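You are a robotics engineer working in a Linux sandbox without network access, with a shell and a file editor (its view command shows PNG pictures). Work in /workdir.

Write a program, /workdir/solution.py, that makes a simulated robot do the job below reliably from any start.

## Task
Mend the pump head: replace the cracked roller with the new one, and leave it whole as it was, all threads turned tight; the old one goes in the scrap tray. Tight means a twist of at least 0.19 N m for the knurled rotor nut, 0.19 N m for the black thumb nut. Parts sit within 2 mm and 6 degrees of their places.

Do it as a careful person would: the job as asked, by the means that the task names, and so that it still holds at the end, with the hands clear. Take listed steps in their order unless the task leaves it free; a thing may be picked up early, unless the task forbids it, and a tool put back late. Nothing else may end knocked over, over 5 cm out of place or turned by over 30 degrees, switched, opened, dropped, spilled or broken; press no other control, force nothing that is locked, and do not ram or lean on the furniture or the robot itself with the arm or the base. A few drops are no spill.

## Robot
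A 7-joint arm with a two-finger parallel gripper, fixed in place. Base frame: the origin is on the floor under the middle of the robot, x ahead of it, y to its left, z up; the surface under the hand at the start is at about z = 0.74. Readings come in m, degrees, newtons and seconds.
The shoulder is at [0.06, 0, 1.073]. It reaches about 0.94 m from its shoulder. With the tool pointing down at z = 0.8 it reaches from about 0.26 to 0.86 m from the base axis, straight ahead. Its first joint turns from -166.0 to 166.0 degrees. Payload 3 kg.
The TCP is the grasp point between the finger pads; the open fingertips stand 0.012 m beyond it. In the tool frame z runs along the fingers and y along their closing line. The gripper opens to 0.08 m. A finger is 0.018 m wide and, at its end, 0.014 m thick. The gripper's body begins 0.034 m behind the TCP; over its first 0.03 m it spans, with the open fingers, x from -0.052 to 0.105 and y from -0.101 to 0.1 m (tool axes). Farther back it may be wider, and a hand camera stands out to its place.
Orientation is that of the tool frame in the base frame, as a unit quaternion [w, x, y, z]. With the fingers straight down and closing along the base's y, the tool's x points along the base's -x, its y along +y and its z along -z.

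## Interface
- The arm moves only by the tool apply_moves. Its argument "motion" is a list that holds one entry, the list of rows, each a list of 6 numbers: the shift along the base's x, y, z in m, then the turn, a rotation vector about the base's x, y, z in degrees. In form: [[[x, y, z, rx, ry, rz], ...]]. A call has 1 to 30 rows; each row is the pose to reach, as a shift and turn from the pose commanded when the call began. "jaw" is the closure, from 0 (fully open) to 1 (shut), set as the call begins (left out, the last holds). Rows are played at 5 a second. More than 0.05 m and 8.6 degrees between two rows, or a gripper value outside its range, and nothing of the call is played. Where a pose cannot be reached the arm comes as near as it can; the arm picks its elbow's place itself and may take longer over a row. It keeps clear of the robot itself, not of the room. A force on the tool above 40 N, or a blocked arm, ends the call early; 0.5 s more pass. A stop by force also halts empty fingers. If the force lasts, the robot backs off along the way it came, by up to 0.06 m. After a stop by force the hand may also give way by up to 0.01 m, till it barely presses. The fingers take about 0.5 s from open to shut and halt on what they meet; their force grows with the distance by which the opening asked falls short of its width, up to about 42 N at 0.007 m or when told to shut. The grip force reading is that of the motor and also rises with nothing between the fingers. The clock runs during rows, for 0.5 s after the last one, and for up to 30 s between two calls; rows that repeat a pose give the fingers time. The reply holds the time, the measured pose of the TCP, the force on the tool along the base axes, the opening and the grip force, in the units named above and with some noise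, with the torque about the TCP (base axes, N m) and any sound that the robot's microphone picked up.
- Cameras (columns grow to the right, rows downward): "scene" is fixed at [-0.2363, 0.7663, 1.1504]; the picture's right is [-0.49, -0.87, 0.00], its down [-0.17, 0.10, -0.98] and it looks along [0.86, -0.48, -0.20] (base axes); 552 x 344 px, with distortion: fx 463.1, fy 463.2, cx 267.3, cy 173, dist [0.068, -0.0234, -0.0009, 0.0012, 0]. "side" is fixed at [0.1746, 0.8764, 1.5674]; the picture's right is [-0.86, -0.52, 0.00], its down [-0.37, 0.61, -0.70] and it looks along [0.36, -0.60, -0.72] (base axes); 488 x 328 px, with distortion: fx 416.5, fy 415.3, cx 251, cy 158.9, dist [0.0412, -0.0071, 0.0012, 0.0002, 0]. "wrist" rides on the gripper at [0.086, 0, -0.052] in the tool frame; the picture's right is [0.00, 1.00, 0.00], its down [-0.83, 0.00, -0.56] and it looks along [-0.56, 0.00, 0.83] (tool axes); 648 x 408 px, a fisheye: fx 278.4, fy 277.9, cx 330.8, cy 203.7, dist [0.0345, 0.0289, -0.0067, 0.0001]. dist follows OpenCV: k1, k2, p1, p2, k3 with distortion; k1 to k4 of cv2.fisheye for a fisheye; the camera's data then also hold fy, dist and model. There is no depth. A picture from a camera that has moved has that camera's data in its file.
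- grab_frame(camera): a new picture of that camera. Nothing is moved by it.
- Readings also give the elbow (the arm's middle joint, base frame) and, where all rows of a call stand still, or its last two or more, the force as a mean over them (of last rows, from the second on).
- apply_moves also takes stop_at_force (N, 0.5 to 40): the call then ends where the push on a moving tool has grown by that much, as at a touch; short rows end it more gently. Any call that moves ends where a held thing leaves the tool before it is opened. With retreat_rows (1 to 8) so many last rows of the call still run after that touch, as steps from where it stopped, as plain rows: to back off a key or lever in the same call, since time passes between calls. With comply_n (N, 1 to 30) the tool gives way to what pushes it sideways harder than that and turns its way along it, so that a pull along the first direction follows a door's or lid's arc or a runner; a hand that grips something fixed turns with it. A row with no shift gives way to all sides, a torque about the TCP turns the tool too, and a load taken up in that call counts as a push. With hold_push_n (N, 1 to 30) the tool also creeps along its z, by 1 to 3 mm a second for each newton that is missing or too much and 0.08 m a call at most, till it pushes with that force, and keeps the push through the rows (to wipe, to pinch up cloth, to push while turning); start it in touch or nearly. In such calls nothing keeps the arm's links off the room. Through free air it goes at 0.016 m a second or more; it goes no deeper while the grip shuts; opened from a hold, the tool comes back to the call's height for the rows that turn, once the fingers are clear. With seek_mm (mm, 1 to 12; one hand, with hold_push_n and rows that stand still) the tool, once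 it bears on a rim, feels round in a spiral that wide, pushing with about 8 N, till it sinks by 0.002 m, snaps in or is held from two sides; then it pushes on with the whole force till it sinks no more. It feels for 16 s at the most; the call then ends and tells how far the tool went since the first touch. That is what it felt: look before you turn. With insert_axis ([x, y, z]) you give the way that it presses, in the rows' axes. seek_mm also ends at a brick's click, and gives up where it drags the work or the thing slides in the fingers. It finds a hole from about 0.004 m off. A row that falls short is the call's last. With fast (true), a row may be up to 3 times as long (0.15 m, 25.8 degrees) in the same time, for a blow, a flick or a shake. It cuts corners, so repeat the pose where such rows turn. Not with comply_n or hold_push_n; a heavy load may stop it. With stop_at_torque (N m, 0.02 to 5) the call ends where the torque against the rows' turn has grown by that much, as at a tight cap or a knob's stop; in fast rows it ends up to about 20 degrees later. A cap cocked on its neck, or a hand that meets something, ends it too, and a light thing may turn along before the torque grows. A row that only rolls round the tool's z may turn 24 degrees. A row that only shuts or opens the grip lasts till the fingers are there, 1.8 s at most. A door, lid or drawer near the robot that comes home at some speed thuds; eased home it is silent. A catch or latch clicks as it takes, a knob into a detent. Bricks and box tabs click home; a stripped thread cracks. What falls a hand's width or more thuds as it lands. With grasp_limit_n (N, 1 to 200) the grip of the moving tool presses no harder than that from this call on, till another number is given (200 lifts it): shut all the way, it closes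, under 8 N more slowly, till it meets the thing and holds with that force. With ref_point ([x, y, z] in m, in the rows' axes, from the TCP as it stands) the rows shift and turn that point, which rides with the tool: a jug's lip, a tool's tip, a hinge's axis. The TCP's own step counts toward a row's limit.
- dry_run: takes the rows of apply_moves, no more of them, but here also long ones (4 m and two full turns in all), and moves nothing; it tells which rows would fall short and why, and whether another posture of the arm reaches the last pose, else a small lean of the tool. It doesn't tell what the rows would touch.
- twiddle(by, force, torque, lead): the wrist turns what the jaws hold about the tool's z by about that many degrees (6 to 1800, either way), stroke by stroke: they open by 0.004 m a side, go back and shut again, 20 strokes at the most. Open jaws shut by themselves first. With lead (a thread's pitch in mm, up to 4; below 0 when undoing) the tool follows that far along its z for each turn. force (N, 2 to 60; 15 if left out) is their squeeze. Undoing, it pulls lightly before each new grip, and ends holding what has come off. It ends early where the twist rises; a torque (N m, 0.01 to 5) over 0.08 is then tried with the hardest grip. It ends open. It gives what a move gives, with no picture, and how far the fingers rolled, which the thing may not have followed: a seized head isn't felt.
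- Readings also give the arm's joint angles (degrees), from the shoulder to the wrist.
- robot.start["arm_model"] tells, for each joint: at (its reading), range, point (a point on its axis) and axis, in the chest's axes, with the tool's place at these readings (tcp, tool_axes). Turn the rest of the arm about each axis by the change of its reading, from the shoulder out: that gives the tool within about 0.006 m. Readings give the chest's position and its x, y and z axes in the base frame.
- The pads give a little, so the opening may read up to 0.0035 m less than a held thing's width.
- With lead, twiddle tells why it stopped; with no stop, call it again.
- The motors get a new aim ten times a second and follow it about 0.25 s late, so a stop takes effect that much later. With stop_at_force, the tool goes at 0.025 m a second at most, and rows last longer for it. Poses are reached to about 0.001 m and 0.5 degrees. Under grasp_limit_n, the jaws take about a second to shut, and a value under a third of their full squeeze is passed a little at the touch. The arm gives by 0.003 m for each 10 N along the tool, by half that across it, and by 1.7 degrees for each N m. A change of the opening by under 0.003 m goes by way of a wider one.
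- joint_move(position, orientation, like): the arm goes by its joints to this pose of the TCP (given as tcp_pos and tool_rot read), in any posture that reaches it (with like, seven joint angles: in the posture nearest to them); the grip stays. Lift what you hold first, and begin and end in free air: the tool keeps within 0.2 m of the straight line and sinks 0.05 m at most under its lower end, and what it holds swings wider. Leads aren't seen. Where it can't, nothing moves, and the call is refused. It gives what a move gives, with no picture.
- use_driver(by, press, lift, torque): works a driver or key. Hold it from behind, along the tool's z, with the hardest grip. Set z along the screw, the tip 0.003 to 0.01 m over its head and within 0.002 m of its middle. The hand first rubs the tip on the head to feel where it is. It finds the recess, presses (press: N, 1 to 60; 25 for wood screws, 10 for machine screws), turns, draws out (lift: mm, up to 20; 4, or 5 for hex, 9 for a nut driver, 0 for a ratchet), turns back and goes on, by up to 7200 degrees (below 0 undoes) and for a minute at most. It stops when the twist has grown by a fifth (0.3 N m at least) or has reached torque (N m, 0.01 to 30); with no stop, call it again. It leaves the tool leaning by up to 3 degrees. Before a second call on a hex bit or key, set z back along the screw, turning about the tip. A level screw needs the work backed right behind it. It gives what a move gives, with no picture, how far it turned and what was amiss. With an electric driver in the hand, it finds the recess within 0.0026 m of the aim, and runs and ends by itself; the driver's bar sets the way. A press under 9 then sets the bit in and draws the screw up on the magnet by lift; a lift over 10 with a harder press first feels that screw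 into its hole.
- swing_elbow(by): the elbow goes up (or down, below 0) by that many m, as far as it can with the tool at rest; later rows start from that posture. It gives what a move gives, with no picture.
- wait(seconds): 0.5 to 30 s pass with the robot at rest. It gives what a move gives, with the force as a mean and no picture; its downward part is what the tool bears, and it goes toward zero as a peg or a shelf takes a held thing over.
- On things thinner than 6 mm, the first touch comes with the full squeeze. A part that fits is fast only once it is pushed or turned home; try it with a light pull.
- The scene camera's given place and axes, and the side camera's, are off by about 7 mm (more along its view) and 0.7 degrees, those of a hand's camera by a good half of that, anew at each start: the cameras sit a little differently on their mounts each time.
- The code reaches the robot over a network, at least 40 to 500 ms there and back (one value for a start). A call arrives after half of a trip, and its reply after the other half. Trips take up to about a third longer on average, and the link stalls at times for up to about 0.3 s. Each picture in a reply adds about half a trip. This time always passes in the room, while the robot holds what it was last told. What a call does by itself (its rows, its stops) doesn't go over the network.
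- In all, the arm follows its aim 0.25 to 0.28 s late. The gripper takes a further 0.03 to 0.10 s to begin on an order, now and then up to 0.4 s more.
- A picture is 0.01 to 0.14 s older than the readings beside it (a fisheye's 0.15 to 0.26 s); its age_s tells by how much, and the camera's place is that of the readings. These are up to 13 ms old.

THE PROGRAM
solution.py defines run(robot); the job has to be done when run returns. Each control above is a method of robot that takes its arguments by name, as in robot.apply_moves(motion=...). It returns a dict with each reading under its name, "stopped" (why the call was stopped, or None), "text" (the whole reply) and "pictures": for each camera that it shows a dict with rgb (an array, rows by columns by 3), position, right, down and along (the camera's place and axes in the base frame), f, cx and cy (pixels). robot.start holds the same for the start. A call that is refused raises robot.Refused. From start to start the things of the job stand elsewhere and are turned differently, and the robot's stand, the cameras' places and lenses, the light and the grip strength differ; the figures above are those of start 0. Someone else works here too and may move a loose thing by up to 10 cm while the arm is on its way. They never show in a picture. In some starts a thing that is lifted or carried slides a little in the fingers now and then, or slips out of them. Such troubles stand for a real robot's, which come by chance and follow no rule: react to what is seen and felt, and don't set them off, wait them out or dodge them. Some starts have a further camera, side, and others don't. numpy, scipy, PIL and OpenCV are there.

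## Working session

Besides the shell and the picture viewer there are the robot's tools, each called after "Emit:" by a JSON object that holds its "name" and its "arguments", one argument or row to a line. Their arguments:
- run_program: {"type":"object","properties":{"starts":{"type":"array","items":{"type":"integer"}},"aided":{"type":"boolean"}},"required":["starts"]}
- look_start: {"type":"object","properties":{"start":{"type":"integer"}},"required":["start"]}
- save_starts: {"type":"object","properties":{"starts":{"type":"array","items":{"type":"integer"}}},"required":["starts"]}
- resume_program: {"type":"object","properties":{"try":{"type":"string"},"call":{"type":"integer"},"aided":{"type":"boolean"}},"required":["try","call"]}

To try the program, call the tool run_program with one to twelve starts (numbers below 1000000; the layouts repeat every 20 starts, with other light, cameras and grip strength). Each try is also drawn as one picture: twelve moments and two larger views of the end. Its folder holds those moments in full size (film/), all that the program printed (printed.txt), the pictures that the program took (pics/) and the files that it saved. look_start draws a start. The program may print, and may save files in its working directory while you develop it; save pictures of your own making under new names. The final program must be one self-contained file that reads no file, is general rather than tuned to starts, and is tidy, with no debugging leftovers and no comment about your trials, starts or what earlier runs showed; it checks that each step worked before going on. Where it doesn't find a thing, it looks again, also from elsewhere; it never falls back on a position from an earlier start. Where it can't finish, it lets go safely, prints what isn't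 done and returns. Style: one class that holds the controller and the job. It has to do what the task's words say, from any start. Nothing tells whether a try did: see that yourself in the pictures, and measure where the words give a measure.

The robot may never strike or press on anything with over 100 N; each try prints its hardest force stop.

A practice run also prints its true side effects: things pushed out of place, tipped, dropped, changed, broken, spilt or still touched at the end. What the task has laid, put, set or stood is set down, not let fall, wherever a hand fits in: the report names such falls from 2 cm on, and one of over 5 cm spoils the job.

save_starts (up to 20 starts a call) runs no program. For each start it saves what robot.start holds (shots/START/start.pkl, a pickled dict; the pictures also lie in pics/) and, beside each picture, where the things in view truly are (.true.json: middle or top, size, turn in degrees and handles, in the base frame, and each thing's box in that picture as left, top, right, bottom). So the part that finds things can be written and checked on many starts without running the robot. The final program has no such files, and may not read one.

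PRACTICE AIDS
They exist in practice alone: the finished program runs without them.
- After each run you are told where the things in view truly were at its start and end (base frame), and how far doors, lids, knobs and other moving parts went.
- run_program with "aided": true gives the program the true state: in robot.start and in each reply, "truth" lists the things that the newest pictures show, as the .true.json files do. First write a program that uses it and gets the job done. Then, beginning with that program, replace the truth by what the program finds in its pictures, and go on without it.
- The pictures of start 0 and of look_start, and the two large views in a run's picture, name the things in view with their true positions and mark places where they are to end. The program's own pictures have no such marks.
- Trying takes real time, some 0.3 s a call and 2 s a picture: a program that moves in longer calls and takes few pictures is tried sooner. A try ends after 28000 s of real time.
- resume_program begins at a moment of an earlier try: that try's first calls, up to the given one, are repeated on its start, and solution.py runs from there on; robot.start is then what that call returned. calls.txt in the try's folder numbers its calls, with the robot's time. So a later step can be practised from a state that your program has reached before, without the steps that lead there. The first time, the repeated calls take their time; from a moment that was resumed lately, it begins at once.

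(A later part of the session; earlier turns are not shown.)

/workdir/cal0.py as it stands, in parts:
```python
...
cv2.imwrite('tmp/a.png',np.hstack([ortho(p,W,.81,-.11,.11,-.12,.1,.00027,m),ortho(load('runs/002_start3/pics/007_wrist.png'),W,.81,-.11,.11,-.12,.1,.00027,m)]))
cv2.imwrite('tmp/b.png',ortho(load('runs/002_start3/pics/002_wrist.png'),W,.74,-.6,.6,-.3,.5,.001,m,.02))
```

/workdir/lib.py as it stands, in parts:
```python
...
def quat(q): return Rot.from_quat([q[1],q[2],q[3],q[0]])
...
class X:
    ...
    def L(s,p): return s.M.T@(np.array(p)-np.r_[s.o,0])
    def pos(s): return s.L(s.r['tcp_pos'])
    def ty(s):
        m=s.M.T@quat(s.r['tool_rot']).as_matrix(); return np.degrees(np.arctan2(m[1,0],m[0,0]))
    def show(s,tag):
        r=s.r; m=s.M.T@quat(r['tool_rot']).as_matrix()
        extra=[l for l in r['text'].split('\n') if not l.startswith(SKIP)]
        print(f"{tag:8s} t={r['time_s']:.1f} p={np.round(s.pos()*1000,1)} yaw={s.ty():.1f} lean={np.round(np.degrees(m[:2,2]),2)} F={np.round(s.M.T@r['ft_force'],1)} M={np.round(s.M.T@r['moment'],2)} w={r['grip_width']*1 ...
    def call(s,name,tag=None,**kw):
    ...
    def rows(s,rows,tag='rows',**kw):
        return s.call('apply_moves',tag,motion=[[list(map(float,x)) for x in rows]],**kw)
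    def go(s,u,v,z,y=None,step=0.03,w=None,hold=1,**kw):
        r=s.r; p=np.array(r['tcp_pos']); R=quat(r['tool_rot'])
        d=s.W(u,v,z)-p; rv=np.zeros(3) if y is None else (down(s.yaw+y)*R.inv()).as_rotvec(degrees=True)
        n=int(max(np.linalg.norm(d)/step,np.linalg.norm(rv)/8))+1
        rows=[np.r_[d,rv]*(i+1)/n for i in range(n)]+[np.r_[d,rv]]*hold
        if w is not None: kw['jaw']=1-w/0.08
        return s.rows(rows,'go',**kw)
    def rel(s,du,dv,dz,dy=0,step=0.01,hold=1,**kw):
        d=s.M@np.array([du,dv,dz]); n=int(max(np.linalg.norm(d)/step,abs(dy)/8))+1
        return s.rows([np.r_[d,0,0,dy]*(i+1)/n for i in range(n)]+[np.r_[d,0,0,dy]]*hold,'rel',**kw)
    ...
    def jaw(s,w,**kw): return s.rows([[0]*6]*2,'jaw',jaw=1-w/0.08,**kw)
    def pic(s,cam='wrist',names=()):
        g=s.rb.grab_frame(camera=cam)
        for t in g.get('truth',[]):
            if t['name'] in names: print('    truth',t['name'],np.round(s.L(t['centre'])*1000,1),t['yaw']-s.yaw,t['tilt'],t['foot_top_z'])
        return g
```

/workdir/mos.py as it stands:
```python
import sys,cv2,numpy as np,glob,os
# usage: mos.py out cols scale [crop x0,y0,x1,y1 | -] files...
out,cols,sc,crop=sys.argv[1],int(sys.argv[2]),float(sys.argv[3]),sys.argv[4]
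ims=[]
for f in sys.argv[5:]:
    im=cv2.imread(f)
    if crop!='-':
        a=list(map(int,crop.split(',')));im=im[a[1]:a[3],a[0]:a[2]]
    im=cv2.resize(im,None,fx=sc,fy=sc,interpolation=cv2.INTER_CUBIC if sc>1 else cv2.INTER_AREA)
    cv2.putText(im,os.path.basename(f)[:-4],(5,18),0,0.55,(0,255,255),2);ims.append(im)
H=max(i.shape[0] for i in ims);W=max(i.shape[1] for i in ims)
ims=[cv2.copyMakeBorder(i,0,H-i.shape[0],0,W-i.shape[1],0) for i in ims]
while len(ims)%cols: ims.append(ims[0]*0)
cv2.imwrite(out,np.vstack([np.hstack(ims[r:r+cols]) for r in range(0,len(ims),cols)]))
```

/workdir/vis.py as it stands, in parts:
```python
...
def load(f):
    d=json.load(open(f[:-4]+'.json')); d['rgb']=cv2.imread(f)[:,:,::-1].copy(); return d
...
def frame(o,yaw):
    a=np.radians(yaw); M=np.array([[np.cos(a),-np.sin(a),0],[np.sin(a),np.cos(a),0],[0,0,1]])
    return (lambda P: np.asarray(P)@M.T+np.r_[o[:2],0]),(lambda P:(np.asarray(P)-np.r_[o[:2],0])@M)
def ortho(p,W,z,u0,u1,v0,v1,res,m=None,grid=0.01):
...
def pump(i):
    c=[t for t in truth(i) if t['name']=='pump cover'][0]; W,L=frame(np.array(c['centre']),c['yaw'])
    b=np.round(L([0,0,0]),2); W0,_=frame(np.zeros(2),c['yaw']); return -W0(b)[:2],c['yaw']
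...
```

View /workdir/tmp/a.png

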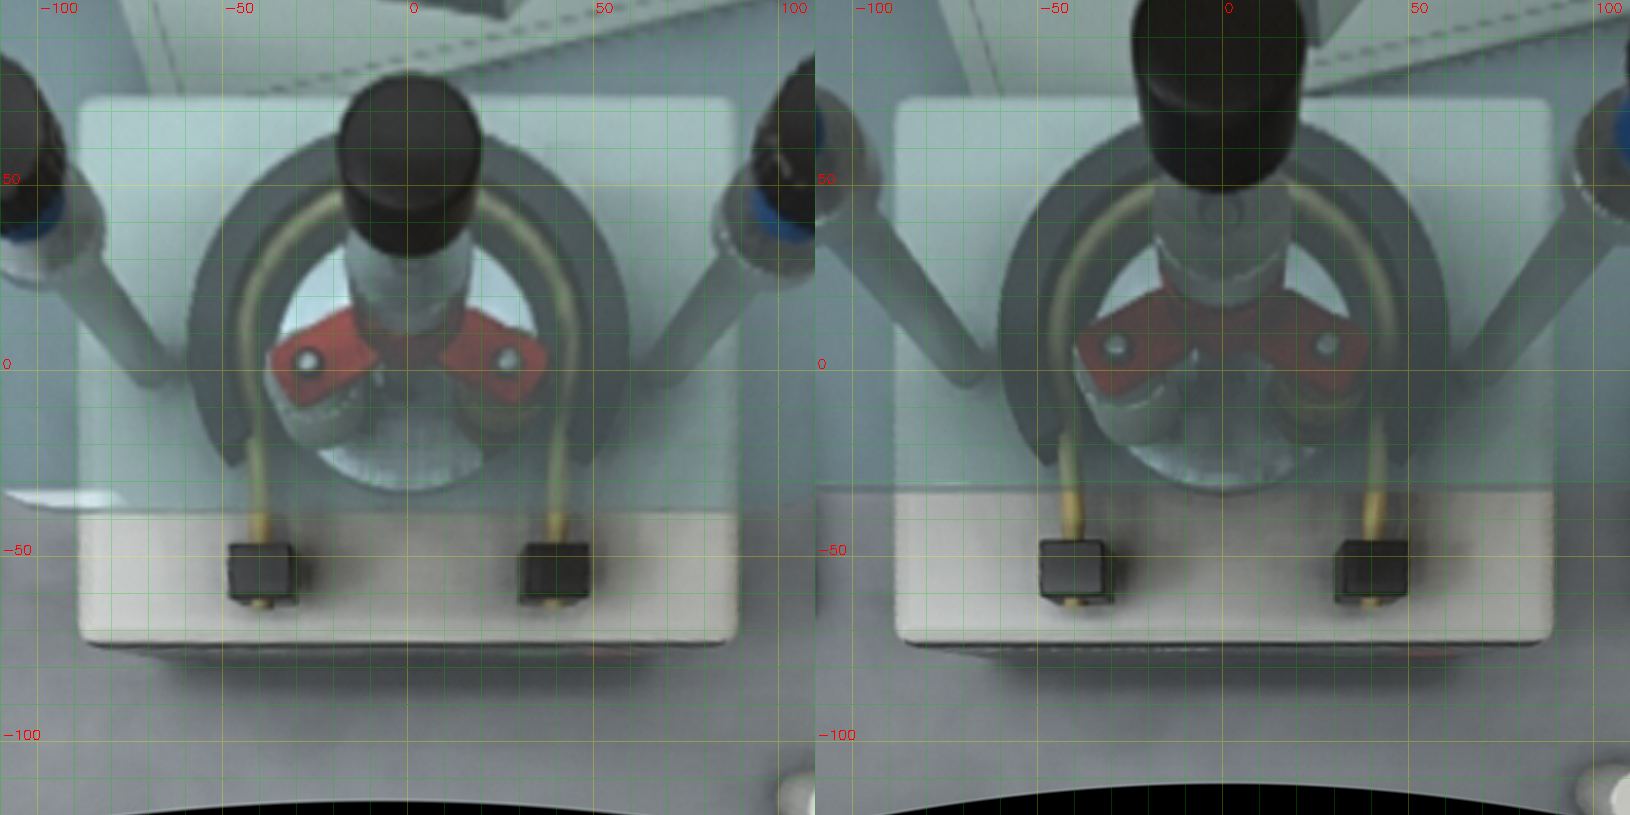

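```bash
cd /workdir; cat > t.py <<'EOF'
from vis import *
ims=[]
for i in [2,14,19,13,7,11]:
    o,yaw=pump(i); W,L=frame(o,yaw)
    im=ortho(load(f'shots/{i}/pics/000_side.png'),W,.74,-.65,.65,-.5,.5,.0018,None,.02); cv2.putText(im,str(i),(30,40),0,1,(0,255,255),2); ims.append(im)
cv2.imwrite('tmp/b.png',np.vstack([np.hstack(ims[:2]),np.hstack(ims[2:4]),np.hstack(ims[4:])]))
EOF
python3 t.py
```

```text
(no output)
```

View /workdir/tmp/b.png

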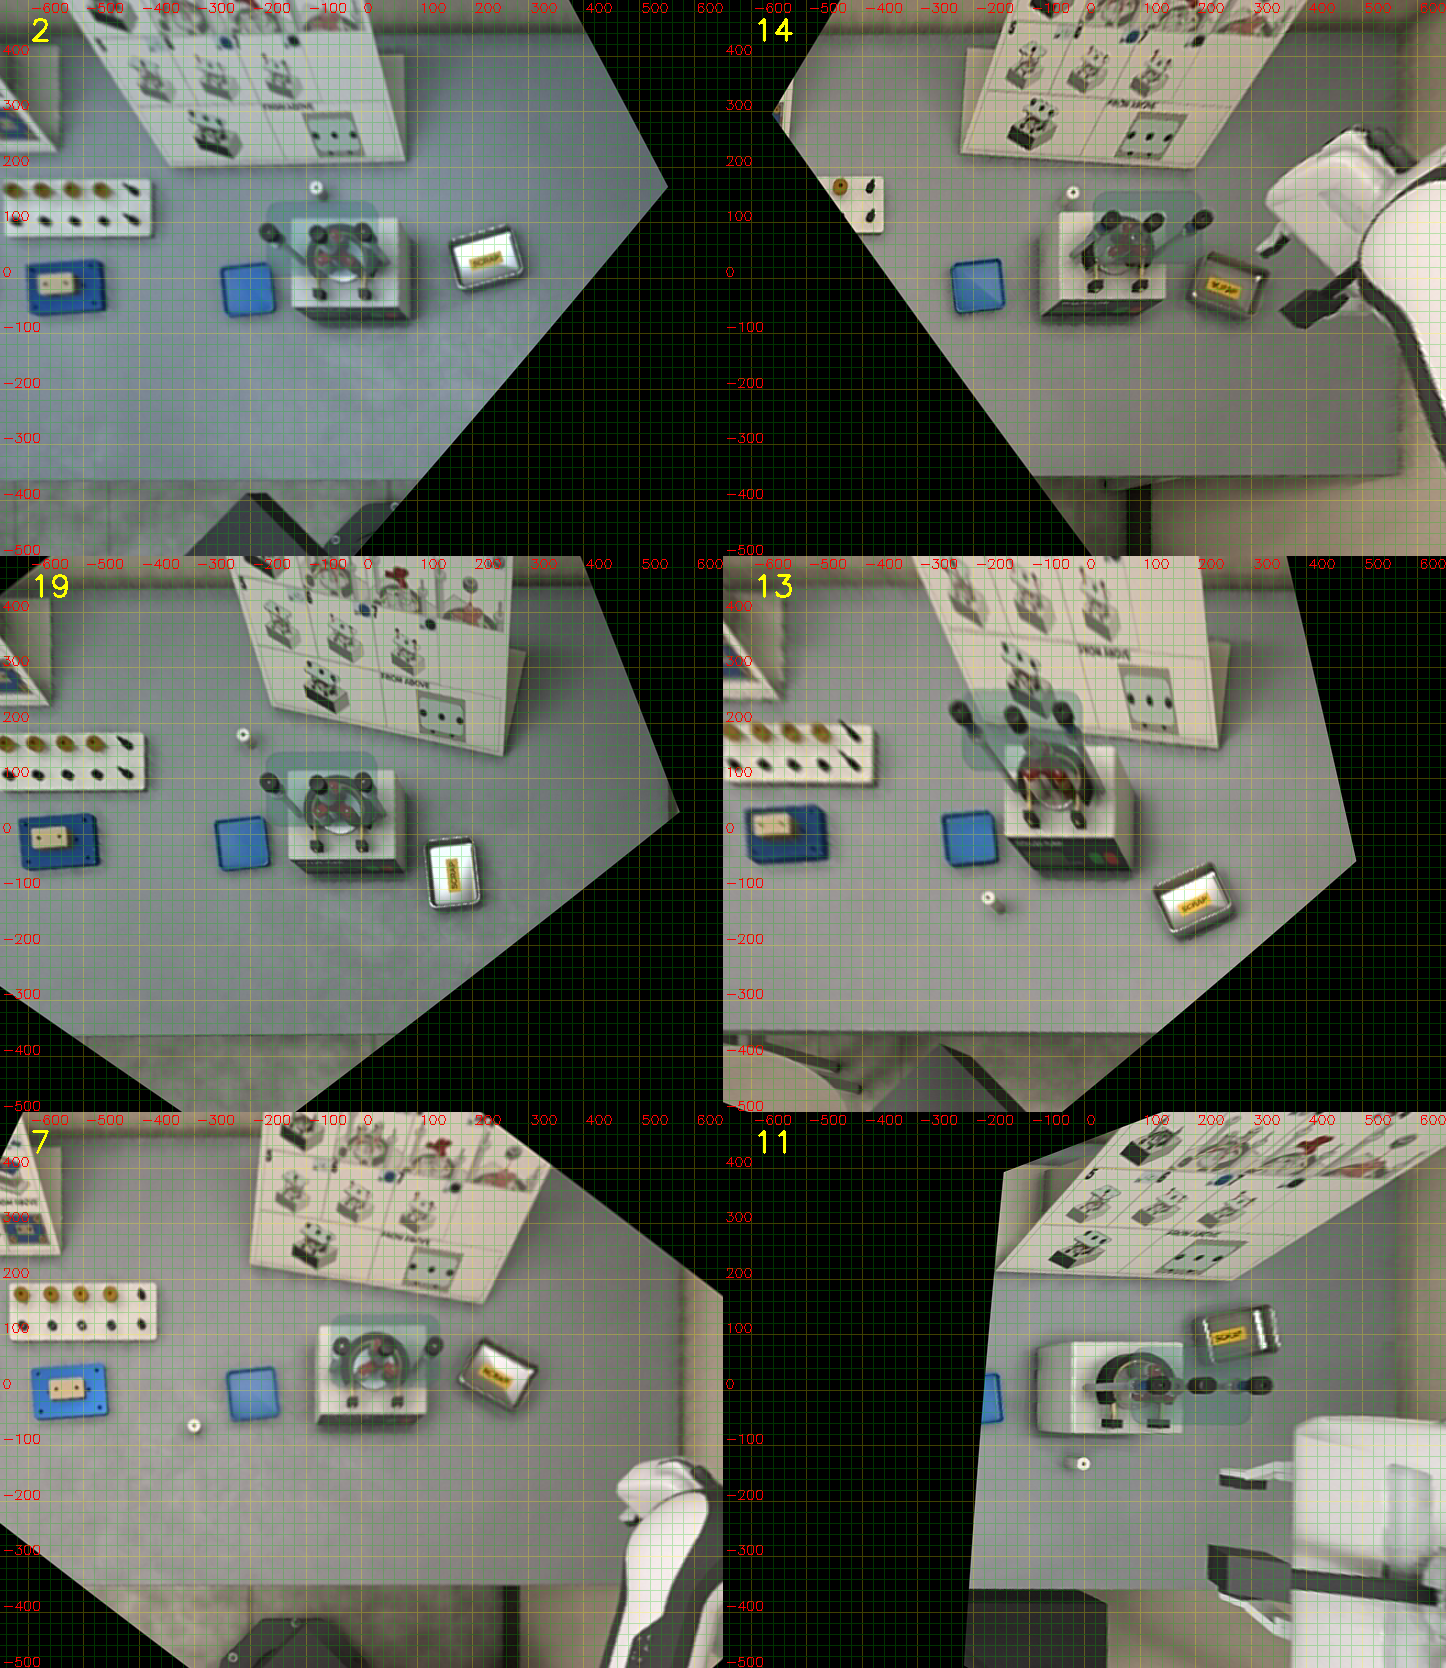

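```bash
cd /workdir; cat >> lib.py <<'EOF'
def setup(robot):
    c=[t for t in robot.start['truth'] if t['name']=='pump cover'][0]
    x=X(robot,c['centre'][:2],c['yaw']); b=np.round(x.L([0,0,0]),2); x.o=-(x.M@b)[:2]; return x
def roll(x,deg,jaw,pre=1,tag='roll',**kw):
    n=int(np.ceil(abs(deg)/23.5)); z=quat(x.r['tool_rot']).as_matrix()[:,2]
    return x.rows([[0]*6]*pre+[[0,0,0,0,0,-deg*(i+1)/n] for i in range(n)],tag,jaw=jaw,**kw)
def j7(x): return x.r['joint angles'][6]
def unscrew(x,u,v,z,name,lead=0.001,zmax=1):
    x.go(u,v,z+0.035,-90,w=0.036)
    roll(x,110-j7(x),1-0.036/0.08,0)
    x.go(u,v,z+0.015,x.ty()); x.go(u,v,z,x.ty(),step=0.004,stop_at_force=6)
    x.jaw(0,grasp_limit_n=200)
    for i in range(4): x.rel(0,0,0,2,hold=2)
    tot=8
    for k in range(12):
        d=-200-j7(x); roll(x,d,1,1 if k else 0); tot-=d
        print('turns',tot/360)
        if tot>5.8*360:
            z0=x.pos()[2]; x.rel(0,0,0.006,step=0.003,stop_at_force=5)
            if not x.r['stopped']: break
        roll(x,110-j7(x),1-0.034/0.08,1,'back')
        if k%3==2 or tot>5.8*360: x.go(u,v,min(zmax,z+lead*tot/360),x.ty()); x.pic(names=[name])
    x.rel(0,0,0.01); x.go(u,v,0.945,x.ty(),step=0.01); roll(x,x.ty()+90 if -210<x.ty()<150 else 0,1,0); x.go(u,v,0.945,-90); x.pic(names=[name])
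def park(x,u,v,z,w,name,yaw=-90):
    x.go(u,v,0.945,yaw); x.go(u,v,z+0.012,yaw); x.pic(names=[name]); x.rel(0,0,-0.02,step=0.003,stop_at_force=3); x.jaw(w); x.rel(0,0,0.03); x.pic(names=[name]); x.go(u,v,0.945,-90)
def take(x,u,v,z,w,yaw,name,f=15):
    x.go(u,v,0.945,yaw,w=w); x.pic(names=[name]); x.go(u,v,z+0.015,yaw,step=0.005,stop_at_force=5); x.go(u,v,z,yaw,step=0.003,stop_at_force=5); x.pic()
    x.jaw(0,grasp_limit_n=f); x.go(u,v,z+0.03,None,step=0.003,stop_at_force=10); x.pic(names=[name]); x.go(u,v,0.945,None)
EOF
cat > solution.py <<'EOF'
import sys,time; sys.path.insert(0,'/workdir')
from lib import *
def run(robot):
    t0=time.time(); print('clock',time.strftime('%X'))
    x=setup(robot); S=0.0688
    x.go(0,-0.05,1.1,-90); x.pic()
    for y in (-180,-90,0): x.go(0,0,0.97,y); x.pic()
    unscrew(x,S,0,0.9135,'black thumb nut'); park(x,0.08,-0.22,0.7525,0.04,'black thumb nut')
    take(x,S,0,0.906,0.03,-90,'nylon spacer'); park(x,0.08,-0.28,0.753,0.03,'nylon spacer')
    unscrew(x,-S,0,0.9135,'black thumb nut'); park(x,0.02,-0.22,0.7525,0.04,'black thumb nut')
    take(x,-S,0,0.906,0.03,-90,'nylon spacer'); park(x,0.02,-0.28,0.753,0.03,'nylon spacer')
    take(x,0,0,0.9075,0.04,-90,'pump cover',f=30); park(x,-0.2,-0.25,0.7595,0.04,'pump cover')
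    for y in (-180,-90,0): x.go(0,0,0.94,y); x.pic()
    x.go(0,0,0.94,-90)
    unscrew(x,0,0,0.881,'knurled rotor nut',zmax=0.881); park(x,-0.05,-0.22,0.7525,0.04,'knurled rotor nut')
    for y in (-180,-90,0): x.go(0,0,0.93,y); x.pic()
    print('real',time.time()-t0,time.strftime('%X'))
EOF
```

```text
(no output)
```

Emit:
{"name": "run_program", "arguments": {
  "starts": [3,10],
  "aided": true
}}

```text
start 3: the program ran to its end; ended at 447 s after 198 calls; force stops 0; side effects: none; picture: runs/005_start3/film.png
truly, at the start (base frame, m): roller middle [0.563, 0.464, 0.831], turned -45.0 degrees; roller middle [0.519, 0.452, 0.831], turned -45.0 degrees; roller middle [0.555, 0.259, 0.753], turned 39.0 degrees; rotor plate middle [0.548, 0.449, 0.853], turned -45.0 degrees; pump cover middle [0.544, 0.445, 0.899], turned -45.0 degrees; nylon spacer middle [0.496, 0.494, 0.897], turned -45.0 degrees; nylon spacer middle [0.593, 0.397, 0.897], turned -45.0 degrees; knurled rotor nut middle [0.544, 0.445, 0.868], turned -45.0 degrees; black thumb nut middle [0.496, 0.494, 0.907], turned -45.0 degrees; black thumb nut middle [0.593, 0.397, 0.907], turned -45.0 degrees; cracked roller middle [0.551, 0.42, 0.831], turned -45.0 degrees; scrap top [0.687, 0.285, 0.744], turned -41.0 degrees
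truly, at the end (base frame, m): roller middle [0.563, 0.464, 0.831], turned -45.0 degrees; roller middle [0.52, 0.453, 0.831], turned -45.0 degrees; roller middle [0.555, 0.259, 0.753], turned 39.0 degrees; rotor plate middle [0.548, 0.449, 0.853], turned -45.0 degrees; pump cover middle [0.227, 0.411, 0.751], turned -45.0 degrees; nylon spacer middle [0.361, 0.235, 0.744], turned -45.0 degrees; nylon spacer middle [0.403, 0.191, 0.744], turned -40.0 degrees; knurled rotor nut middle [0.353, 0.326, 0.746], turned -83.0 degrees; black thumb nut middle [0.404, 0.276, 0.746], turned -90.0 degrees; black thumb nut middle [0.445, 0.233, 0.746], turned -68.0 degrees; cracked roller middle [0.551, 0.421, 0.831], turned -45.0 degrees; scrap top [0.687, 0.285, 0.744], turned -41.0 degrees; roller pump middle [0.544, 0.446, 0.826], turned -45.0 degrees; spares dish middle [0.389, 0.573, 0.746], turned -39.0 degrees; pump leaflet middle [0.788, 0.548, 0.873], turned -32.0 degrees; scrap tray middle [0.687, 0.285, 0.751], turned -41.0 degrees
.02  0.02] w=33.8 g=0.0  
roll     t=410.4 p=[ -0.9   0.7 881.3] yaw=119.6 lean=[ 0.31 -0.27] F=[-0.4  0.7 -0.6] M=[-0.01 -0.04 -0.02] w=24.8 g=44.0  
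turns 6.478055555555557
rel      t=412.1 p=[ -0.4   0.6 886.8] yaw=119.5 lean=[ 0.21 -0.14] F=[-0.4  0.7 -1.2] M=[-0.02  0.02  0.03] w=24.8 g=44.1  
rel      t=413.6 p=[ -0.7   0.5 896.9] yaw=119.5 lean=[ 0.21 -0.14] F=[ 0.1  0.4 -1. ] M=[ 0.05 -0.04  0.02] w=24.8 g=43.9  
go       t=415.8 p=[ -0.6  -0.7 945.3] yaw=119.5 lean=[ 0.21 -0.14] F=[ 0.8  0.4 -0.6] M=[-0.01  0.02 -0.01] w=24.8 g=44.0  
roll     t=418.5 p=[  0.1  -0.2 945. ] yaw=-89.1 lean=[0. 0.] F=[ 0.6 -0.1 -0.2] M=[ 0.04  0.01 -0.01] w=24.8 g=43.8  
go       t=419.8 p=[ -0.3  -0.4 944.8] yaw=-90.6 lean=[0. 0.] F=[ 0.6 -0.3 -0.5] M=[ 0.05 -0.02  0.01] w=24.8 g=44.1  
    truth knurled rotor nut [ -0.7   0.  939. ] -38.0 0 [0.932, 0.945]
go       t=423.2 p=[ -49.1 -218.7  946.7] yaw=-90.1 lean=[ 0.11 -0.04] F=[-1.5 -0.4 -0.5] M=[-0.02 -0.01  0.  ] w=24.8 g=44.2  
go       t=425.7 p=[ -50.3 -221.9  763.9] yaw=-90.0 lean=[ 0.11 -0.04] F=[0.  0.3 0.6] M=[ 0.03  0.01 -0.01] w=24.8 g=44.4  
    truth knurled rotor nut [ -50.9 -221.3  758. ] -37.0 0 [0.752, 0.765]
rel      t=428.4 p=[ -50.6 -220.4  752.3] yaw=-90.1 lean=[ 0.11 -0.04] F=[-0.1 -1.6 -0.3] M=[ 0.01 -0.   -0.01] w=24.8 g=44.4 stopped in row 6: the force on the tool changed by as much as was asked; the commanded pose now lies on the row's line, as far along as the tool got ["stopped in row 6: the force on the tool changed by as much as was asked; the commanded pose now lies on the row's line, as far along as the tool got"]
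jaw      t=429.7 p=[ -50.5 -220.3  752.3] yaw=-90.1 lean=[ 0.11 -0.04] F=[-1.3  0.2  0.5] M=[ 0.02 -0.02  0.01] w=39.8 g=0.2  ['mean force: [0.1, -0.18, -0.03]']
rel      t=431.6 p=[ -50.7 -220.5  782.6] yaw=-90.1 lean=[ 0.11 -0.04] F=[ 0.3 -0.3  0.5] M=[-0.01 -0.01  0.01] w=39.8 g=0.0  
    truth knurled rotor nut [ -50.9 -219.9  746. ] -38.0 0 [0.74, 0.753]
go       t=434.6 p=[ -50.2 -219.3  944.6] yaw=-89.9 lean=[-0.11  0.04] F=[ 0.7 -0.   0.7] M=[ 0.02  0.02 -0.01] w=39.8 g=0.0  
go       t=438.1 p=[  0.4  -1.5 930.5] yaw=179.6 lean=[ 0.26 -0.02] F=[-0.3 -0.4  0.2] M=[-0.01 -0.01  0.04] w=39.8 g=0.0  
go       t=442.3 p=[  0.2   1.4 929.9] yaw=-89.7 lean=[-0.07 -0.47] F=[ 0.4 -0.3  0. ] M=[ 0.02  0.01 -0.02] w=39.8 g=0.2  
go       t=446.5 p=[ -0.2  -0.  930.1] yaw=-0.0 lean=[0. 0.] F=[ 0.5  0.2 -0.1] M=[-0.01 -0.02  0.03] w=39.8 g=0.1  
real 617.9100921154022 03:31:07

start 10: the program ran to its end; ended at 427 s after 198 calls; force stops 0; side effects: none; picture: runs/005_start10/film.png
truly, at the start (base frame, m): roller middle [0.598, 0.429, 0.831], turned -45.0 degrees; roller middle [0.555, 0.417, 0.831], turned -45.0 degrees; roller middle [0.457, 0.357, 0.753], turned -73.0 degrees; rotor plate middle [0.584, 0.414, 0.853], turned -45.0 degrees; pump cover middle [0.58, 0.41, 0.899], turned -45.0 degrees; nylon spacer middle [0.531, 0.459, 0.897], turned -45.0 degrees; nylon spacer middle [0.629, 0.361, 0.897], turned -45.0 degrees; knurled rotor nut middle [0.58, 0.41, 0.868], turned -45.0 degrees; black thumb nut middle [0.531, 0.459, 0.907], turned -45.0 degrees; black thumb nut middle [0.629, 0.361, 0.907], turned -45.0 degrees; cracked roller middle [0.587, 0.385, 0.831], turned -45.0 degrees; scrap top [0.79, 0.222, 0.744], turned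 -67.0 degrees
truly, at the end (base frame, m): roller middle [0.599, 0.428, 0.831], turned -45.0 degrees; roller middle [0.555, 0.417, 0.831], turned -45.0 degrees; roller middle [0.457, 0.357, 0.753], turned -73.0 degrees; rotor plate middle [0.584, 0.414, 0.853], turned -45.0 degrees; pump cover middle [0.263, 0.376, 0.751], turned -45.0 degrees; nylon spacer middle [0.396, 0.197, 0.744], turned -14.0 degrees; nylon spacer middle [0.439, 0.156, 0.744], turned -23.0 degrees; knurled rotor nut middle [0.388, 0.29, 0.746], turned -60.0 degrees; black thumb nut middle [0.438, 0.24, 0.746], turned -106.0 degrees; black thumb nut middle [0.48, 0.2, 0.746], turned -71.0 degrees; cracked roller middle [0.587, 0.385, 0.831], turned -45.0 degrees; scrap top [0.79, 0.222, 0.744], turned -67.0 degrees; roller pump middle [0.58, 0.41, 0.826], turned -45.0 degrees; spares dish middle [0.424, 0.537, 0.746], turned -39.0 degrees; pump leaflet middle [0.732, 0.647, 0.873], turned -54.0 degrees; scrap tray middle [0.79, 0.222, 0.751], turned -67.0 degrees
.  ] w=33.7 g=0.2  
roll     t=392.2 p=[ -0.3   0.2 881.8] yaw=122.1 lean=[-0.03 -0.23] F=[-0.9 -0.4  2.7] M=[ 0.02 -0.01  0.  ] w=24.4 g=47.1  
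turns 6.5505555555555555
rel      t=393.9 p=[ -0.9  -0.5 886.9] yaw=121.8 lean=[ 0.1  -0.13] F=[ 0.8  0.3 -0.3] M=[ 0.01 -0.04 -0.03] w=24.4 g=47.1  
rel      t=395.3 p=[ -0.6  -0.8 897.2] yaw=121.8 lean=[-0.03 -0.23] F=[-0.1  0.2 -0.3] M=[-0.01 -0.01  0.02] w=24.4 g=46.5  
go       t=397.3 p=[ -0.4  -0.4 945.6] yaw=121.8 lean=[-0.09  0.24] F=[ 0.8 -0.6 -0.2] M=[0.05 0.05 0.  ] w=24.4 g=47.0  
roll     t=400.1 p=[ -0.    0.2 945.1] yaw=-89.5 lean=[-0.26 -0.02] F=[-0.5  0.5 -0.1] M=[ 0.02 -0.01  0.01] w=24.5 g=46.9  
go       t=401.3 p=[  0.3   0.2 944.6] yaw=-90.6 lean=[ 0.57 -0.12] F=[-0.1 -0.4 -0.5] M=[-0.02  0.01  0.02] w=24.5 g=47.1  
    truth knurled rotor nut [  0.9   0.7 936. ] -15.0 1 [0.929, 0.943]
go       t=404.4 p=[ -49.2 -220.4  944. ] yaw=-90.1 lean=[-0.45 -0.19] F=[ 0.3 -0.4 -0.4] M=[-0.04  0.01 -0.03] w=24.5 g=47.1  
go       t=406.7 p=[ -50.8 -222.   765. ] yaw=-90.0 lean=[0.13 0.32] F=[-0.1 -0.3 -0.6] M=[-0.01  0.   -0.01] w=24.5 g=46.8  
    truth knurled rotor nut [ -50.7 -222.   755. ] -15.0 0 [0.749, 0.762]
rel      t=409.0 p=[ -50.6 -221.1  756.3] yaw=-90.0 lean=[0.09 0.21] F=[ 0.2 -0.2 -0.1] M=[ 0.01  0.05 -0.01] w=24.5 g=47.4 stopped in row 5: the force on the tool changed by as much as was asked; the commanded pose now lies on the row's line, as far along as the tool got ["stopped in row 5: the force on the tool changed by as much as was asked; the commanded pose now lies on the row's line, as far along as the tool got"]
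jaw      t=410.4 p=[ -51.1 -220.1  756.3] yaw=-90.0 lean=[0.09 0.21] F=[-0.7 -0.1  0.5] M=[ 0.04 -0.02  0.01] w=40.4 g=0.0  ['mean force: [0.05, -0.02, 0.14]']
rel      t=412.2 p=[ -50.5 -220.2  785.6] yaw=-90.0 lean=[0.09 0.21] F=[0.4 0.6 0.1] M=[-0.01  0.01 -0.01] w=40.4 g=0.1  
    truth knurled rotor nut [ -50.7 -220.6  746. ] -15.0 0 [0.74, 0.753]
go       t=415.1 p=[ -52.  -221.1  946.4] yaw=-90.0 lean=[ 0.02 -0.26] F=[-0.2 -0.4  0.5] M=[ 0.01 -0.02  0.  ] w=40.4 g=0.1  
go       t=418.5 p=[  0.5   1.7 929.1] yaw=180.0 lean=[0.36 0.03] F=[ 0.   0.3 -0.1] M=[-0.04 -0.02 -0.02] w=40.4 g=0.0  
go       t=422.4 p=[  0.8  -1.3 930.6] yaw=-90.1 lean=[-0.04 -0.11] F=[-0.3  0.6 -0.2] M=[-0.   -0.03  0.04] w=40.4 g=0.1  
go       t=426.4 p=[  0.1   1.  929.9] yaw=-0.0 lean=[ 0.26 -0.02] F=[ 0.6 -0.1  0.2] M=[ 0.01 -0.    0.  ] w=40.4 g=0.0  
real 608.2637436389923 03:30:58
```

```bash
cd /workdir; sed -i 's/; the commanded pose now lies on the row.s line, as far along as the tool got//g; s/the force on the tool changed by as much as was asked/FORCE/g' runs/005*/printed.txt; sed -i "s/\[l for l in r\['text'\].split('\\\\n') if not l.startswith(SKIP)\]/[l for l in r['text'].split('\\\\n') if not l.startswith(SKIP+('stopped',))]/; s/r\['stopped'\] or ''/(r['stopped'] or '')[:60]/" lib.py; sed -n '5,75p' runs/005_start10/printed.txt | cut -c1-170; grep -n 'turns' runs/005_start*/printed.txt | awk -F'turns' '{printf "%.2f ",$2}'
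```

```text
go       t=15.5 p=[ -0.8  -0.2 969.1] yaw=0.1 lean=[-0.02 -0.26] F=[ 0.5 -0.6  0.2] M=[-0.01  0.01 -0.03] w=80.0 g=0.1  
go       t=19.4 p=[ 69.3   1.  949.3] yaw=-90.1 lean=[-0.02  0.26] F=[-0.6 -0.3 -0.3] M=[-0.01 -0.01 -0.01] w=35.8 g=0.1  
roll     t=21.2 p=[ 69.4   0.1 948.4] yaw=155.1 lean=[0.11 0.02] F=[ 0.9 -0.2 -0.2] M=[ 0.01 -0.    0.  ] w=35.8 g=0.1  
go       t=22.4 p=[ 69.5   0.6 929.9] yaw=155.7 lean=[0.2  0.15] F=[ 0.1 -0.4  0.5] M=[-0.01  0.02  0.01] w=35.8 g=0.1  
go       t=24.5 p=[ 67.7  -0.2 913. ] yaw=155.8 lean=[-0.18 -0.27] F=[ 0.2 -0.1 -0.8] M=[0.01 0.01 0.02] w=35.8 g=0.1  
jaw      t=25.9 p=[ 68.2  -0.  913. ] yaw=155.8 lean=[-0.2  -0.15] F=[ 2.8  2.2 -0.2] M=[-0.15 -0.01  0.01] w=24.8 g=46.7  ['mean force: [1.23, -0.26, 0.38]']
rel      t=27.3 p=[ 68.2  -0.  913.1] yaw=157.6 lean=[-0.2  -0.16] F=[ 2.8  3.7 -0.3] M=[-0.16  0.03  0.  ] w=24.8 g=47.2  ['mean force: [3.83, -0.06, 0.39]']
rel      t=28.7 p=[ 68.1  -0.1 913.1] yaw=159.5 lean=[-0.2  -0.16] F=[3.1 3.4 0.8] M=[-0.12  0.02 -0.04] w=24.8 g=46.7  ['mean force: [4.43, -0.25, 0.47]']
rel      t=30.1 p=[ 68.1  -0.1 913.1] yaw=161.5 lean=[-0.17 -0.28] F=[4.  2.6 0. ] M=[ 0.02  0.02 -0.06] w=24.8 g=46.6  ['mean force: [4.27, -0.56, 0.09]']
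rel      t=31.5 p=[ 68.2  -0.2 913.1] yaw=163.5 lean=[-0.17 -0.28] F=[ 0.1 -0.8  0.8] M=[-0.09  0.02 -0.02] w=24.8 g=46.6  ['mean force: [0.93, -0.36, 0.37]']
roll     t=35.0 p=[ 68.9   0.6 914.1] yaw=99.4 lean=[0.04 0.11] F=[ 2.   3.7 -0.1] M=[0.01 0.08 0.02] w=24.8 g=47.4  
turns 0.8430555555555556
back     t=39.2 p=[ 68.9  -0.6 912.6] yaw=170.9 lean=[-0.08 -0.51] F=[-0.1  0.6 -0.4] M=[0.01 0.02 0.03] w=34.2 g=0.1  
roll     t=43.3 p=[ 68.9   0.2 913.5] yaw=100.2 lean=[-0.4   0.25] F=[ 2.1  1.  -0.3] M=[0.08 0.06 0.03] w=24.5 g=47.2  
turns 1.645
back     t=47.1 p=[ 67.9  -0.8 913.5] yaw=170.6 lean=[-0.18 -0.18] F=[ 0.6 -1.4  0.7] M=[0.01 0.02 0.01] w=33.6 g=0.1  
roll     t=51.0 p=[ 69.1   0.  913.8] yaw=100.3 lean=[-0.18  0.18] F=[1.5 1.2 1. ] M=[-0.04 -0.03  0.05] w=25.0 g=46.9  
turns 2.447777777777778
back     t=55.3 p=[ 68.3  -0.  913.1] yaw=171.1 lean=[-0.33 -0.11] F=[-0.1 -0.6  0.6] M=[ 0.    0.   -0.01] w=34.1 g=0.1  
go       t=56.5 p=[ 67.9  -0.1 916.2] yaw=171.6 lean=[ 0.33 -0.25] F=[-0.  -0.4  0.2] M=[ 0.01  0.01 -0.03] w=34.1 g=0.0  
    truth black thumb nut [-69.1   0.  907. ] 0.0 0 [0.901, 0.914]
    truth black thumb nut [ 69.5  -1.4 910. ] 162.0 0 [0.903, 0.916]
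roll     t=60.8 p=[ 69.2   0.1 916.6] yaw=100.2 lean=[ 0.15 -0.29] F=[1.1 2.2 2.4] M=[ 0.01 -0.03  0.  ] w=24.8 g=47.2  
turns 3.249444444444445
back     t=64.6 p=[ 68.2  -0.2 916.1] yaw=171.3 lean=[ 0.04 -0.11] F=[-0.1  0.  -0.2] M=[ 0.04 -0.    0.04] w=33.4 g=0.1  
roll     t=68.5 p=[ 69.4   0.4 916.7] yaw=100.2 lean=[-0.11  0.03] F=[1.8 2.2 1.8] M=[-0.03 -0.06 -0.05] w=25.0 g=47.1  
turns 4.051111111111111
back     t=72.4 p=[ 67.6   0.1 916.1] yaw=171.0 lean=[ 0.47 -0.33] F=[-0.6  0.1 -0.1] M=[-0.04 -0.04  0.01] w=34.3 g=0.0  
roll     t=76.2 p=[ 69.4   0.8 916.4] yaw=100.5 lean=[-0.22  0.07] F=[2.  3.5 1.1] M=[ 0.05 -0.09  0.  ] w=24.9 g=47.2  
turns 4.854166666666667
back     t=80.5 p=[ 68.3  -0.3 915.4] yaw=170.7 lean=[ 0.11 -0.33] F=[-0.4 -0.6 -0.1] M=[-0.01 -0.04  0.03] w=33.9 g=0.1  
go       t=81.7 p=[ 68.4  -0.4 918.3] yaw=171.2 lean=[-0.18  0.18] F=[-0.1  0.8  0. ] M=[ 0.01 -0.   -0.01] w=33.9 g=0.1  
    truth black thumb nut [-67.7   0.  907. ] 0.0 0 [0.901, 0.914]
    truth black thumb nut [ 69.5  -1.4 912. ] -53.0 0 [0.906, 0.919]
roll     t=86.0 p=[ 69.4   0.5 919.2] yaw=99.5 lean=[0.25 0.04] F=[-0.6 -1.3  2.8] M=[ 0.02  0.04 -0.01] w=24.4 g=46.9  
turns 5.655277777777778
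back     t=90.3 p=[ 68.7  -0.  919.5] yaw=171.0 lean=[0.04 0.25] F=[-0.5  0.2  0.2] M=[0.02 0.02 0.03] w=33.5 g=0.0  
roll     t=94.1 p=[ 69.   -0.  919.9] yaw=100.4 lean=[0.21 0.29] F=[1.3 0.4 3.5] M=[-0.01 -0.01  0.  ] w=24.7 g=47.3  
turns 6.456944444444445
rel      t=95.7 p=[ 69.2   0.  924.4] yaw=100.0 lean=[0.21 0.29] F=[-1.2  0.4 -0.3] M=[-0.01  0.02  0.01] w=24.7 g=46.7  
rel      t=97.1 p=[ 68.2  -1.2 934.9] yaw=100.0 lean=[0.21 0.29] F=[0.4 0.1 0.1] M=[ 0.03  0.01 -0.04] w=24.7 g=47.1  
go       t=98.6 p=[ 69.2   1.1 944.4] yaw=100.0 lean=[-0.18 -0.18] F=[-0.9 -0.1 -0.5] M=[-0.01  0.05  0.01] w=24.7 g=46.8  
roll     t=101.6 p=[ 69.9   1.1 944.7] yaw=-89.9 lean=[0.22 0.53] F=[-0.9 -0.8  0.6] M=[ 0.01  0.01 -0.02] w=24.7 g=47.3  
go       t=102.8 p=[ 68.3  -0.  945. ] yaw=-89.8 lean=[ 0.06 -0.15] F=[ 0.5  0.2 -0.2] M=[-0.01  0.    0.  ] w=24.7 g=47.7  
    truth black thumb nut [-67.7   0.  907. ] 0.0 0 [0.901, 0.914]
    truth black thumb nut [ 68.8   0.7 938. ] -26.0 0 [0.932, 0.945]
go       t=105.8 p=[  82.1 -219.5  944.9] yaw=-90.4 lean=[-0.34 -0.23] F=[-0.4 -0.4 -0.3] M=[0.   0.04 0.  ] w=24.7 g=46.6  
go       t=108.3 p=[  78.1 -219.1  764.2] yaw=-89.9 lean=[ 0.11 -0.04] F=[-0.1 -0.4 -1.2] M=[ 0.01 -0.01 -0.02] w=24.7 g=47.4  
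    truth black thumb nut [-67.7   0.  907. ] 0.0 0 [0.901, 0.914]
    truth black thumb nut [  78.  -217.8  758. ] -26.0 0 [0.751, 0.764]
rel      t=110.9 p=[  77.8 -219.7  753.1] yaw=-89.9 lean=[ 0.11 -0.04] F=[-0.2  0.1  0.4] M=[-0.01  0.    0.02] w=24.7 g=46.8 stopped in row 6: FORCE ["stopped in row 6: 
jaw      t=112.3 p=[  77.8 -219.7  753.1] yaw=-89.9 lean=[ 0.11 -0.04] F=[-0.6  0.   1.3] M=[-0.02  0.01  0.  ] w=39.8 g=0.1  ['mean force: [-0.01, -0.39, 0.22]']
rel      t=114.2 p=[  76.4 -219.8  782.3] yaw=-89.9 lean=[ 0.11 -0.04] F=[ 1. -0.  0.] M=[-0.04 -0.01  0.01] w=39.8 g=0.1  
    truth black thumb nut [-67.7   0.  907. ] 0.0 0 [0.901, 0.914]
    truth black thumb nut [  78.  -219.2  746. ] -26.0 0 [0.74, 0.753]
go       t=116.8 p=[  80.8 -221.1  945.6] yaw=-89.8 lean=[0.19 0.17] F=[ 0.1 -0.4 -0.1] M=[ 0.02 -0.02 -0.02] w=39.8 g=0.0  
go       t=119.5 p=[ 69.9  -0.6 944.5] yaw=-89.8 lean=[0.19 0.17] F=[-1.1  0.3  0.1] M=[0.03 0.03 0.03] w=29.9 g=0.0  
    truth nylon spacer [-68.4   0.7 897. ] 0.0 0 [0.893, 0.901]
    truth nylon spacer [ 69.5   0.  897. ] 0.0 0 [0.893, 0.901]
go       t=121.9 p=[ 68.7   1.6 922. ] yaw=-90.4 lean=[-0.19 -0.17] F=[-0.4 -0.3 -0.6] M=[ 0.04  0.01 -0.01] w=29.9 g=0.0  
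go       t=124.1 p=[ 68.5  -0.7 905.6] yaw=-89.8 lean=[-0.19 -0.17] F=[ 0.4 -0.4  0.1] M=[-0.01 -0.02 -0.03] w=29.9 g=0.0  
jaw      t=127.0 p=[ 69.2  -0.7 905.8] yaw=-89.8 lean=[-0.19 -0.17] F=[0.6 0.4 0.1] M=[ 0.03 -0.    0.03] w=14.4 g=13.6  ['mean force: [0.3, -0.14, -0.1]']
go       t=130.2 p=[ 67.7   0.3 935. ] yaw=-89.8 lean=[-0.19 -0.17] F=[ 0.3 -0.4 -0.1] M=[ 0.06 -0.01 -0.02] w=14.4 g=13.7  
    truth nylon spacer [-68.4   0.7 897. ] 0.0 0 [0.893, 0.901]
    truth nylon spacer [ 67.4   0.7 926. ] 21.0 0 [0.922, 0.93]
go       t=131.9 p=[ 69.4   0.3 945.6] yaw=-89.9 lean=[-0.11  0.04] F=[-0.6 -0.1  0.1] M=[-0.01  0.01  0.  ] w=14.4 g=14.0  
go       t=134.9 p=[  79.6 -280.8  945.6] yaw=-89.9 lean=[-0.26 -0.02] F=[ 0.1  0.5 -0.1] M=[-0.02 -0.01  0.01] w=14.4 g=13.9  
go       t=137.3 p=[  80.  -279.6  763.9] yaw=-89.9 lean=[0.26 0.02] F=[-0.6  0.6 -0.5] M=[-0.04 -0.01  0.01] w=14.4 g=14.1  
    truth nylon spacer [-68.4   0.7 897. ] 0.0 0 [0.893, 0.901]
    truth nylon spacer [  79.4 -280.   755. ] 21.0 0 [0.751, 0.759]
rel      t=139.7 p=[  80.3 -279.5  752.4] yaw=-89.9 lean=[ 0.21 -0.09] F=[ 0.8 -0.4  1.5] M=[-0.03  0.01  0.01] w=14.4 g=13.9 stopped in row 6: FORCE ["stopped in row 6: 
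0.84 1.65 2.45 3.25 4.05 4.85 5.66 6.46 0.85 1.65 2.46 3.26 4.06 4.86 5.66 6.47 0.85 1.66 2.47 3.29 4.10 4.92 5.73 6.55 0.84 1.65 2.45 3.25 4.06 4.86 5.66 6.47 0.85 1.65 2.45 3.25 4.05 4.85 5.65 6.46 0.85 1.65 2.45 3.26 4.06 4.87 5.67 6.48 
```

```bash
cd /workdir; grep -n -A1 'truth \(pump\|knurled\)' runs/005_start10/printed.txt | grep -v '^--' | cut -c1-150 | head -40;  grep 'jaw' runs/005_start3/printed.txt | cut -c1-150; ls runs/005_start3/pics/*wrist.png | xargs -n1 basename | tr '\n' ' '; P=runs/005_start3/pics; python3 mos.py tmp/a.png 3 1.7 160,40,500,380 $(ls $P/*wrist.png | tail -15 | sed -n '1p;2p;3p;4p;8p;9p;13p;14p;15p')
```

```text
157:    truth pump cover [  0.2   0.  899. ] 0.0 0 [0.888, 0.91]
158-go       t=279.1 p=[  0.1  -0.8 923.6] yaw=-90.0 lean=[ 0.27 -0.24] F=[-0.3 -0.6 -1.5] M=[-0.   -0.04  0.01] w=39.9 g=0.1  
162:    truth pump cover [  0.2   1.4 927. ] 0.0 0 [0.916, 0.938]
163-go       t=288.5 p=[ -0.7   0.1 943.6] yaw=-90.0 lean=[-0.11  0.04] F=[ 0.2  0.1 -1.3] M=[-0.   -0.01  0.  ] w=23.0 g=26.6  
166:    truth pump cover [-201.3 -248.2  764. ] 0.0 0 [0.753, 0.775]
167-rel      t=296.4 p=[-199.8 -248.7  760.3] yaw=-90.2 lean=[0.04 0.11] F=[-0.4 -1.1  3.7] M=[-0.01  0.26  0.1 ] w=23.0 g=26.6 stopped in row 6: FORC
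170:    truth pump cover [-199.9 -248.2  751. ] 0.0 0 [0.74, 0.762]
171-go       t=302.4 p=[-199.5 -249.1  946.3] yaw=-90.1 lean=[ 0.21 -0.09] F=[ 0.1  1.1 -0.1] M=[0.   0.03 0.  ] w=40.3 g=0.1  
195:    truth knurled rotor nut [  0.2   0.  871. ] 168.0 0 [0.865, 0.878]
196-roll     t=358.8 p=[ -0.1   0.2 882.2] yaw=120.0 lean=[ 0.11 -0.01] F=[-0.6 -0.6 -0.7] M=[ 0.    0.   -0.03] w=24.5 g=47.0  
206:    truth knurled rotor nut [  0.2   0.  874. ] -30.0 0 [0.868, 0.881]
207-roll     t=384.1 p=[ -0.1   0.4 882. ] yaw=121.0 lean=[-0.09  0.24] F=[-0.7  4.7  1.2] M=[ 0.01 -0.02  0.03] w=24.6 g=47.5  
217:    truth knurled rotor nut [  0.9   0.7 936. ] -15.0 1 [0.929, 0.943]
218-go       t=404.4 p=[ -49.2 -220.4  944. ] yaw=-90.1 lean=[-0.45 -0.19] F=[ 0.3 -0.4 -0.4] M=[-0.04  0.01 -0.03] w=24.5 g=47.1  
220:    truth knurled rotor nut [ -50.7 -222.   755. ] -15.0 0 [0.749, 0.762]
221-rel      t=409.0 p=[ -50.6 -221.1  756.3] yaw=-90.0 lean=[0.09 0.21] F=[ 0.2 -0.2 -0.1] M=[ 0.01  0.05 -0.01] w=24.5 g=47.4 stopped in row 5: FORC
224:    truth knurled rotor nut [ -50.7 -220.6  746. ] -15.0 0 [0.74, 0.753]
225-go       t=415.1 p=[ -52.  -221.1  946.4] yaw=-90.0 lean=[ 0.02 -0.26] F=[-0.2 -0.4  0.5] M=[ 0.01 -0.02  0.  ] w=40.4 g=0.1  
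jaw      t=26.1 p=[ 68.3   0.2 913.6] yaw=156.4 lean=[-0.25  0.07] F=[-0.7 -1.4  0. ] M=[0.13 0.01 0.  ] w=24.8 g=44.1  ['mean force: [-0.32, -0.26, 0
jaw      t=114.2 p=[  80.3 -220.5  752.5] yaw=-90.1 lean=[ 0.06 -0.15] F=[0.6 0.1 0.3] M=[ 0.01 -0.   -0.01] w=39.9 g=0.0  ['mean force: [-0.05, 0.25,
jaw      t=130.0 p=[ 68.5  -0.  906.5] yaw=-89.7 lean=[ 0.02 -0.26] F=[-0.4 -0.2 -1. ] M=[ 0.03 -0.01  0.01] w=15.5 g=11.6  ['mean force: [0.05, 0.03,
jaw      t=144.9 p=[  80.5 -279.8  753.2] yaw=-89.8 lean=[ 0.02 -0.26] F=[ 0.7 -0.7  0. ] M=[ 0.    0.01 -0.01] w=30.4 g=0.0  ['mean force: [-0.11, 0.
jaw      t=159.9 p=[-68.2   0.  913.2] yaw=172.1 lean=[-0.44  0.22] F=[-1.2  2.1 -0.9] M=[0.15 0.05 0.  ] w=24.8 g=43.9  ['mean force: [0.11, 0.28, -0
jaw      t=249.4 p=[  19.5 -219.7  752.2] yaw=-90.0 lean=[-0.11  0.04] F=[ 0.3  0.8 -0.4] M=[-0.01 -0.01  0.02] w=40.8 g=0.0  ['mean force: [-0.02, 0.
jaw      t=265.5 p=[-69.   -0.7 905.6] yaw=-90.0 lean=[-0.04 -0.11] F=[-0.2 -0.1  0.5] M=[-0.04  0.   -0.04] w=15.4 g=12.9  ['mean force: [0.05, -0.24
jaw      t=281.2 p=[  19.2 -280.5  752.5] yaw=-90.0 lean=[0.04 0.11] F=[-0.6 -0.1 -0.1] M=[ 0.02 -0.02  0.02] w=30.3 g=0.0  ['mean force: [0.04, -0.12
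jaw      t=296.7 p=[ -0.4  -0.1 908.2] yaw=-90.0 lean=[-0.34 -0.23] F=[-0.8  0.8  0.2] M=[-0.04  0.06  0.01] w=23.2 g=28.5  ['mean force: [0.02, -0.1,
jaw      t=311.5 p=[-200.2 -249.9  760.8] yaw=-90.1 lean=[ 0.11 -0.04] F=[ 0.6 -0.4 -0.5] M=[-0.03 -0.01  0.  ] w=40.3 g=0.0  ['mean force: [0.13, -0.
jaw      t=340.4 p=[  0.3   0.2 881.3] yaw=173.4 lean=[-0.03 -0.25] F=[ 0.1  3.1 -0.6] M=[-0.02  0.04 -0.06] w=24.8 g=43.8  ['mean force: [1.77, 1.22,
jaw      t=429.7 p=[ -50.5 -220.3  752.3] yaw=-90.1 lean=[ 0.11 -0.04] F=[-1.3  0.2  0.5] M=[ 0.02 -0.02  0.01] w=39.8 g=0.2  ['mean force: [0.1, -0.1
000_wrist.png 002_wrist.png 005_wrist.png 007_wrist.png 010_wrist.png 033_wrist.png 044_wrist.png 056_wrist.png 060_wrist.png 065_wrist.png 068_wrist.png 072_wrist.png 076_wrist.png 081_wrist.png 085_wrist.png 107_wrist.png 117_wrist.png 128_wrist.png 131_wrist.png 136_wrist.png 139_wrist.png 143_wrist.png 146_wrist.png 151_wrist.png 155_wrist.png 158_wrist.png 162_wrist.png 165_wrist.png 169_wrist.png 174_wrist.png 177_wrist.png 179_wrist.png 182_wrist.png 202_wrist.png 211_wrist.png 221_wrist.png 224_wrist.png 229_wrist.png 232_wrist.png 234_wrist.png 236_wrist.png 
```

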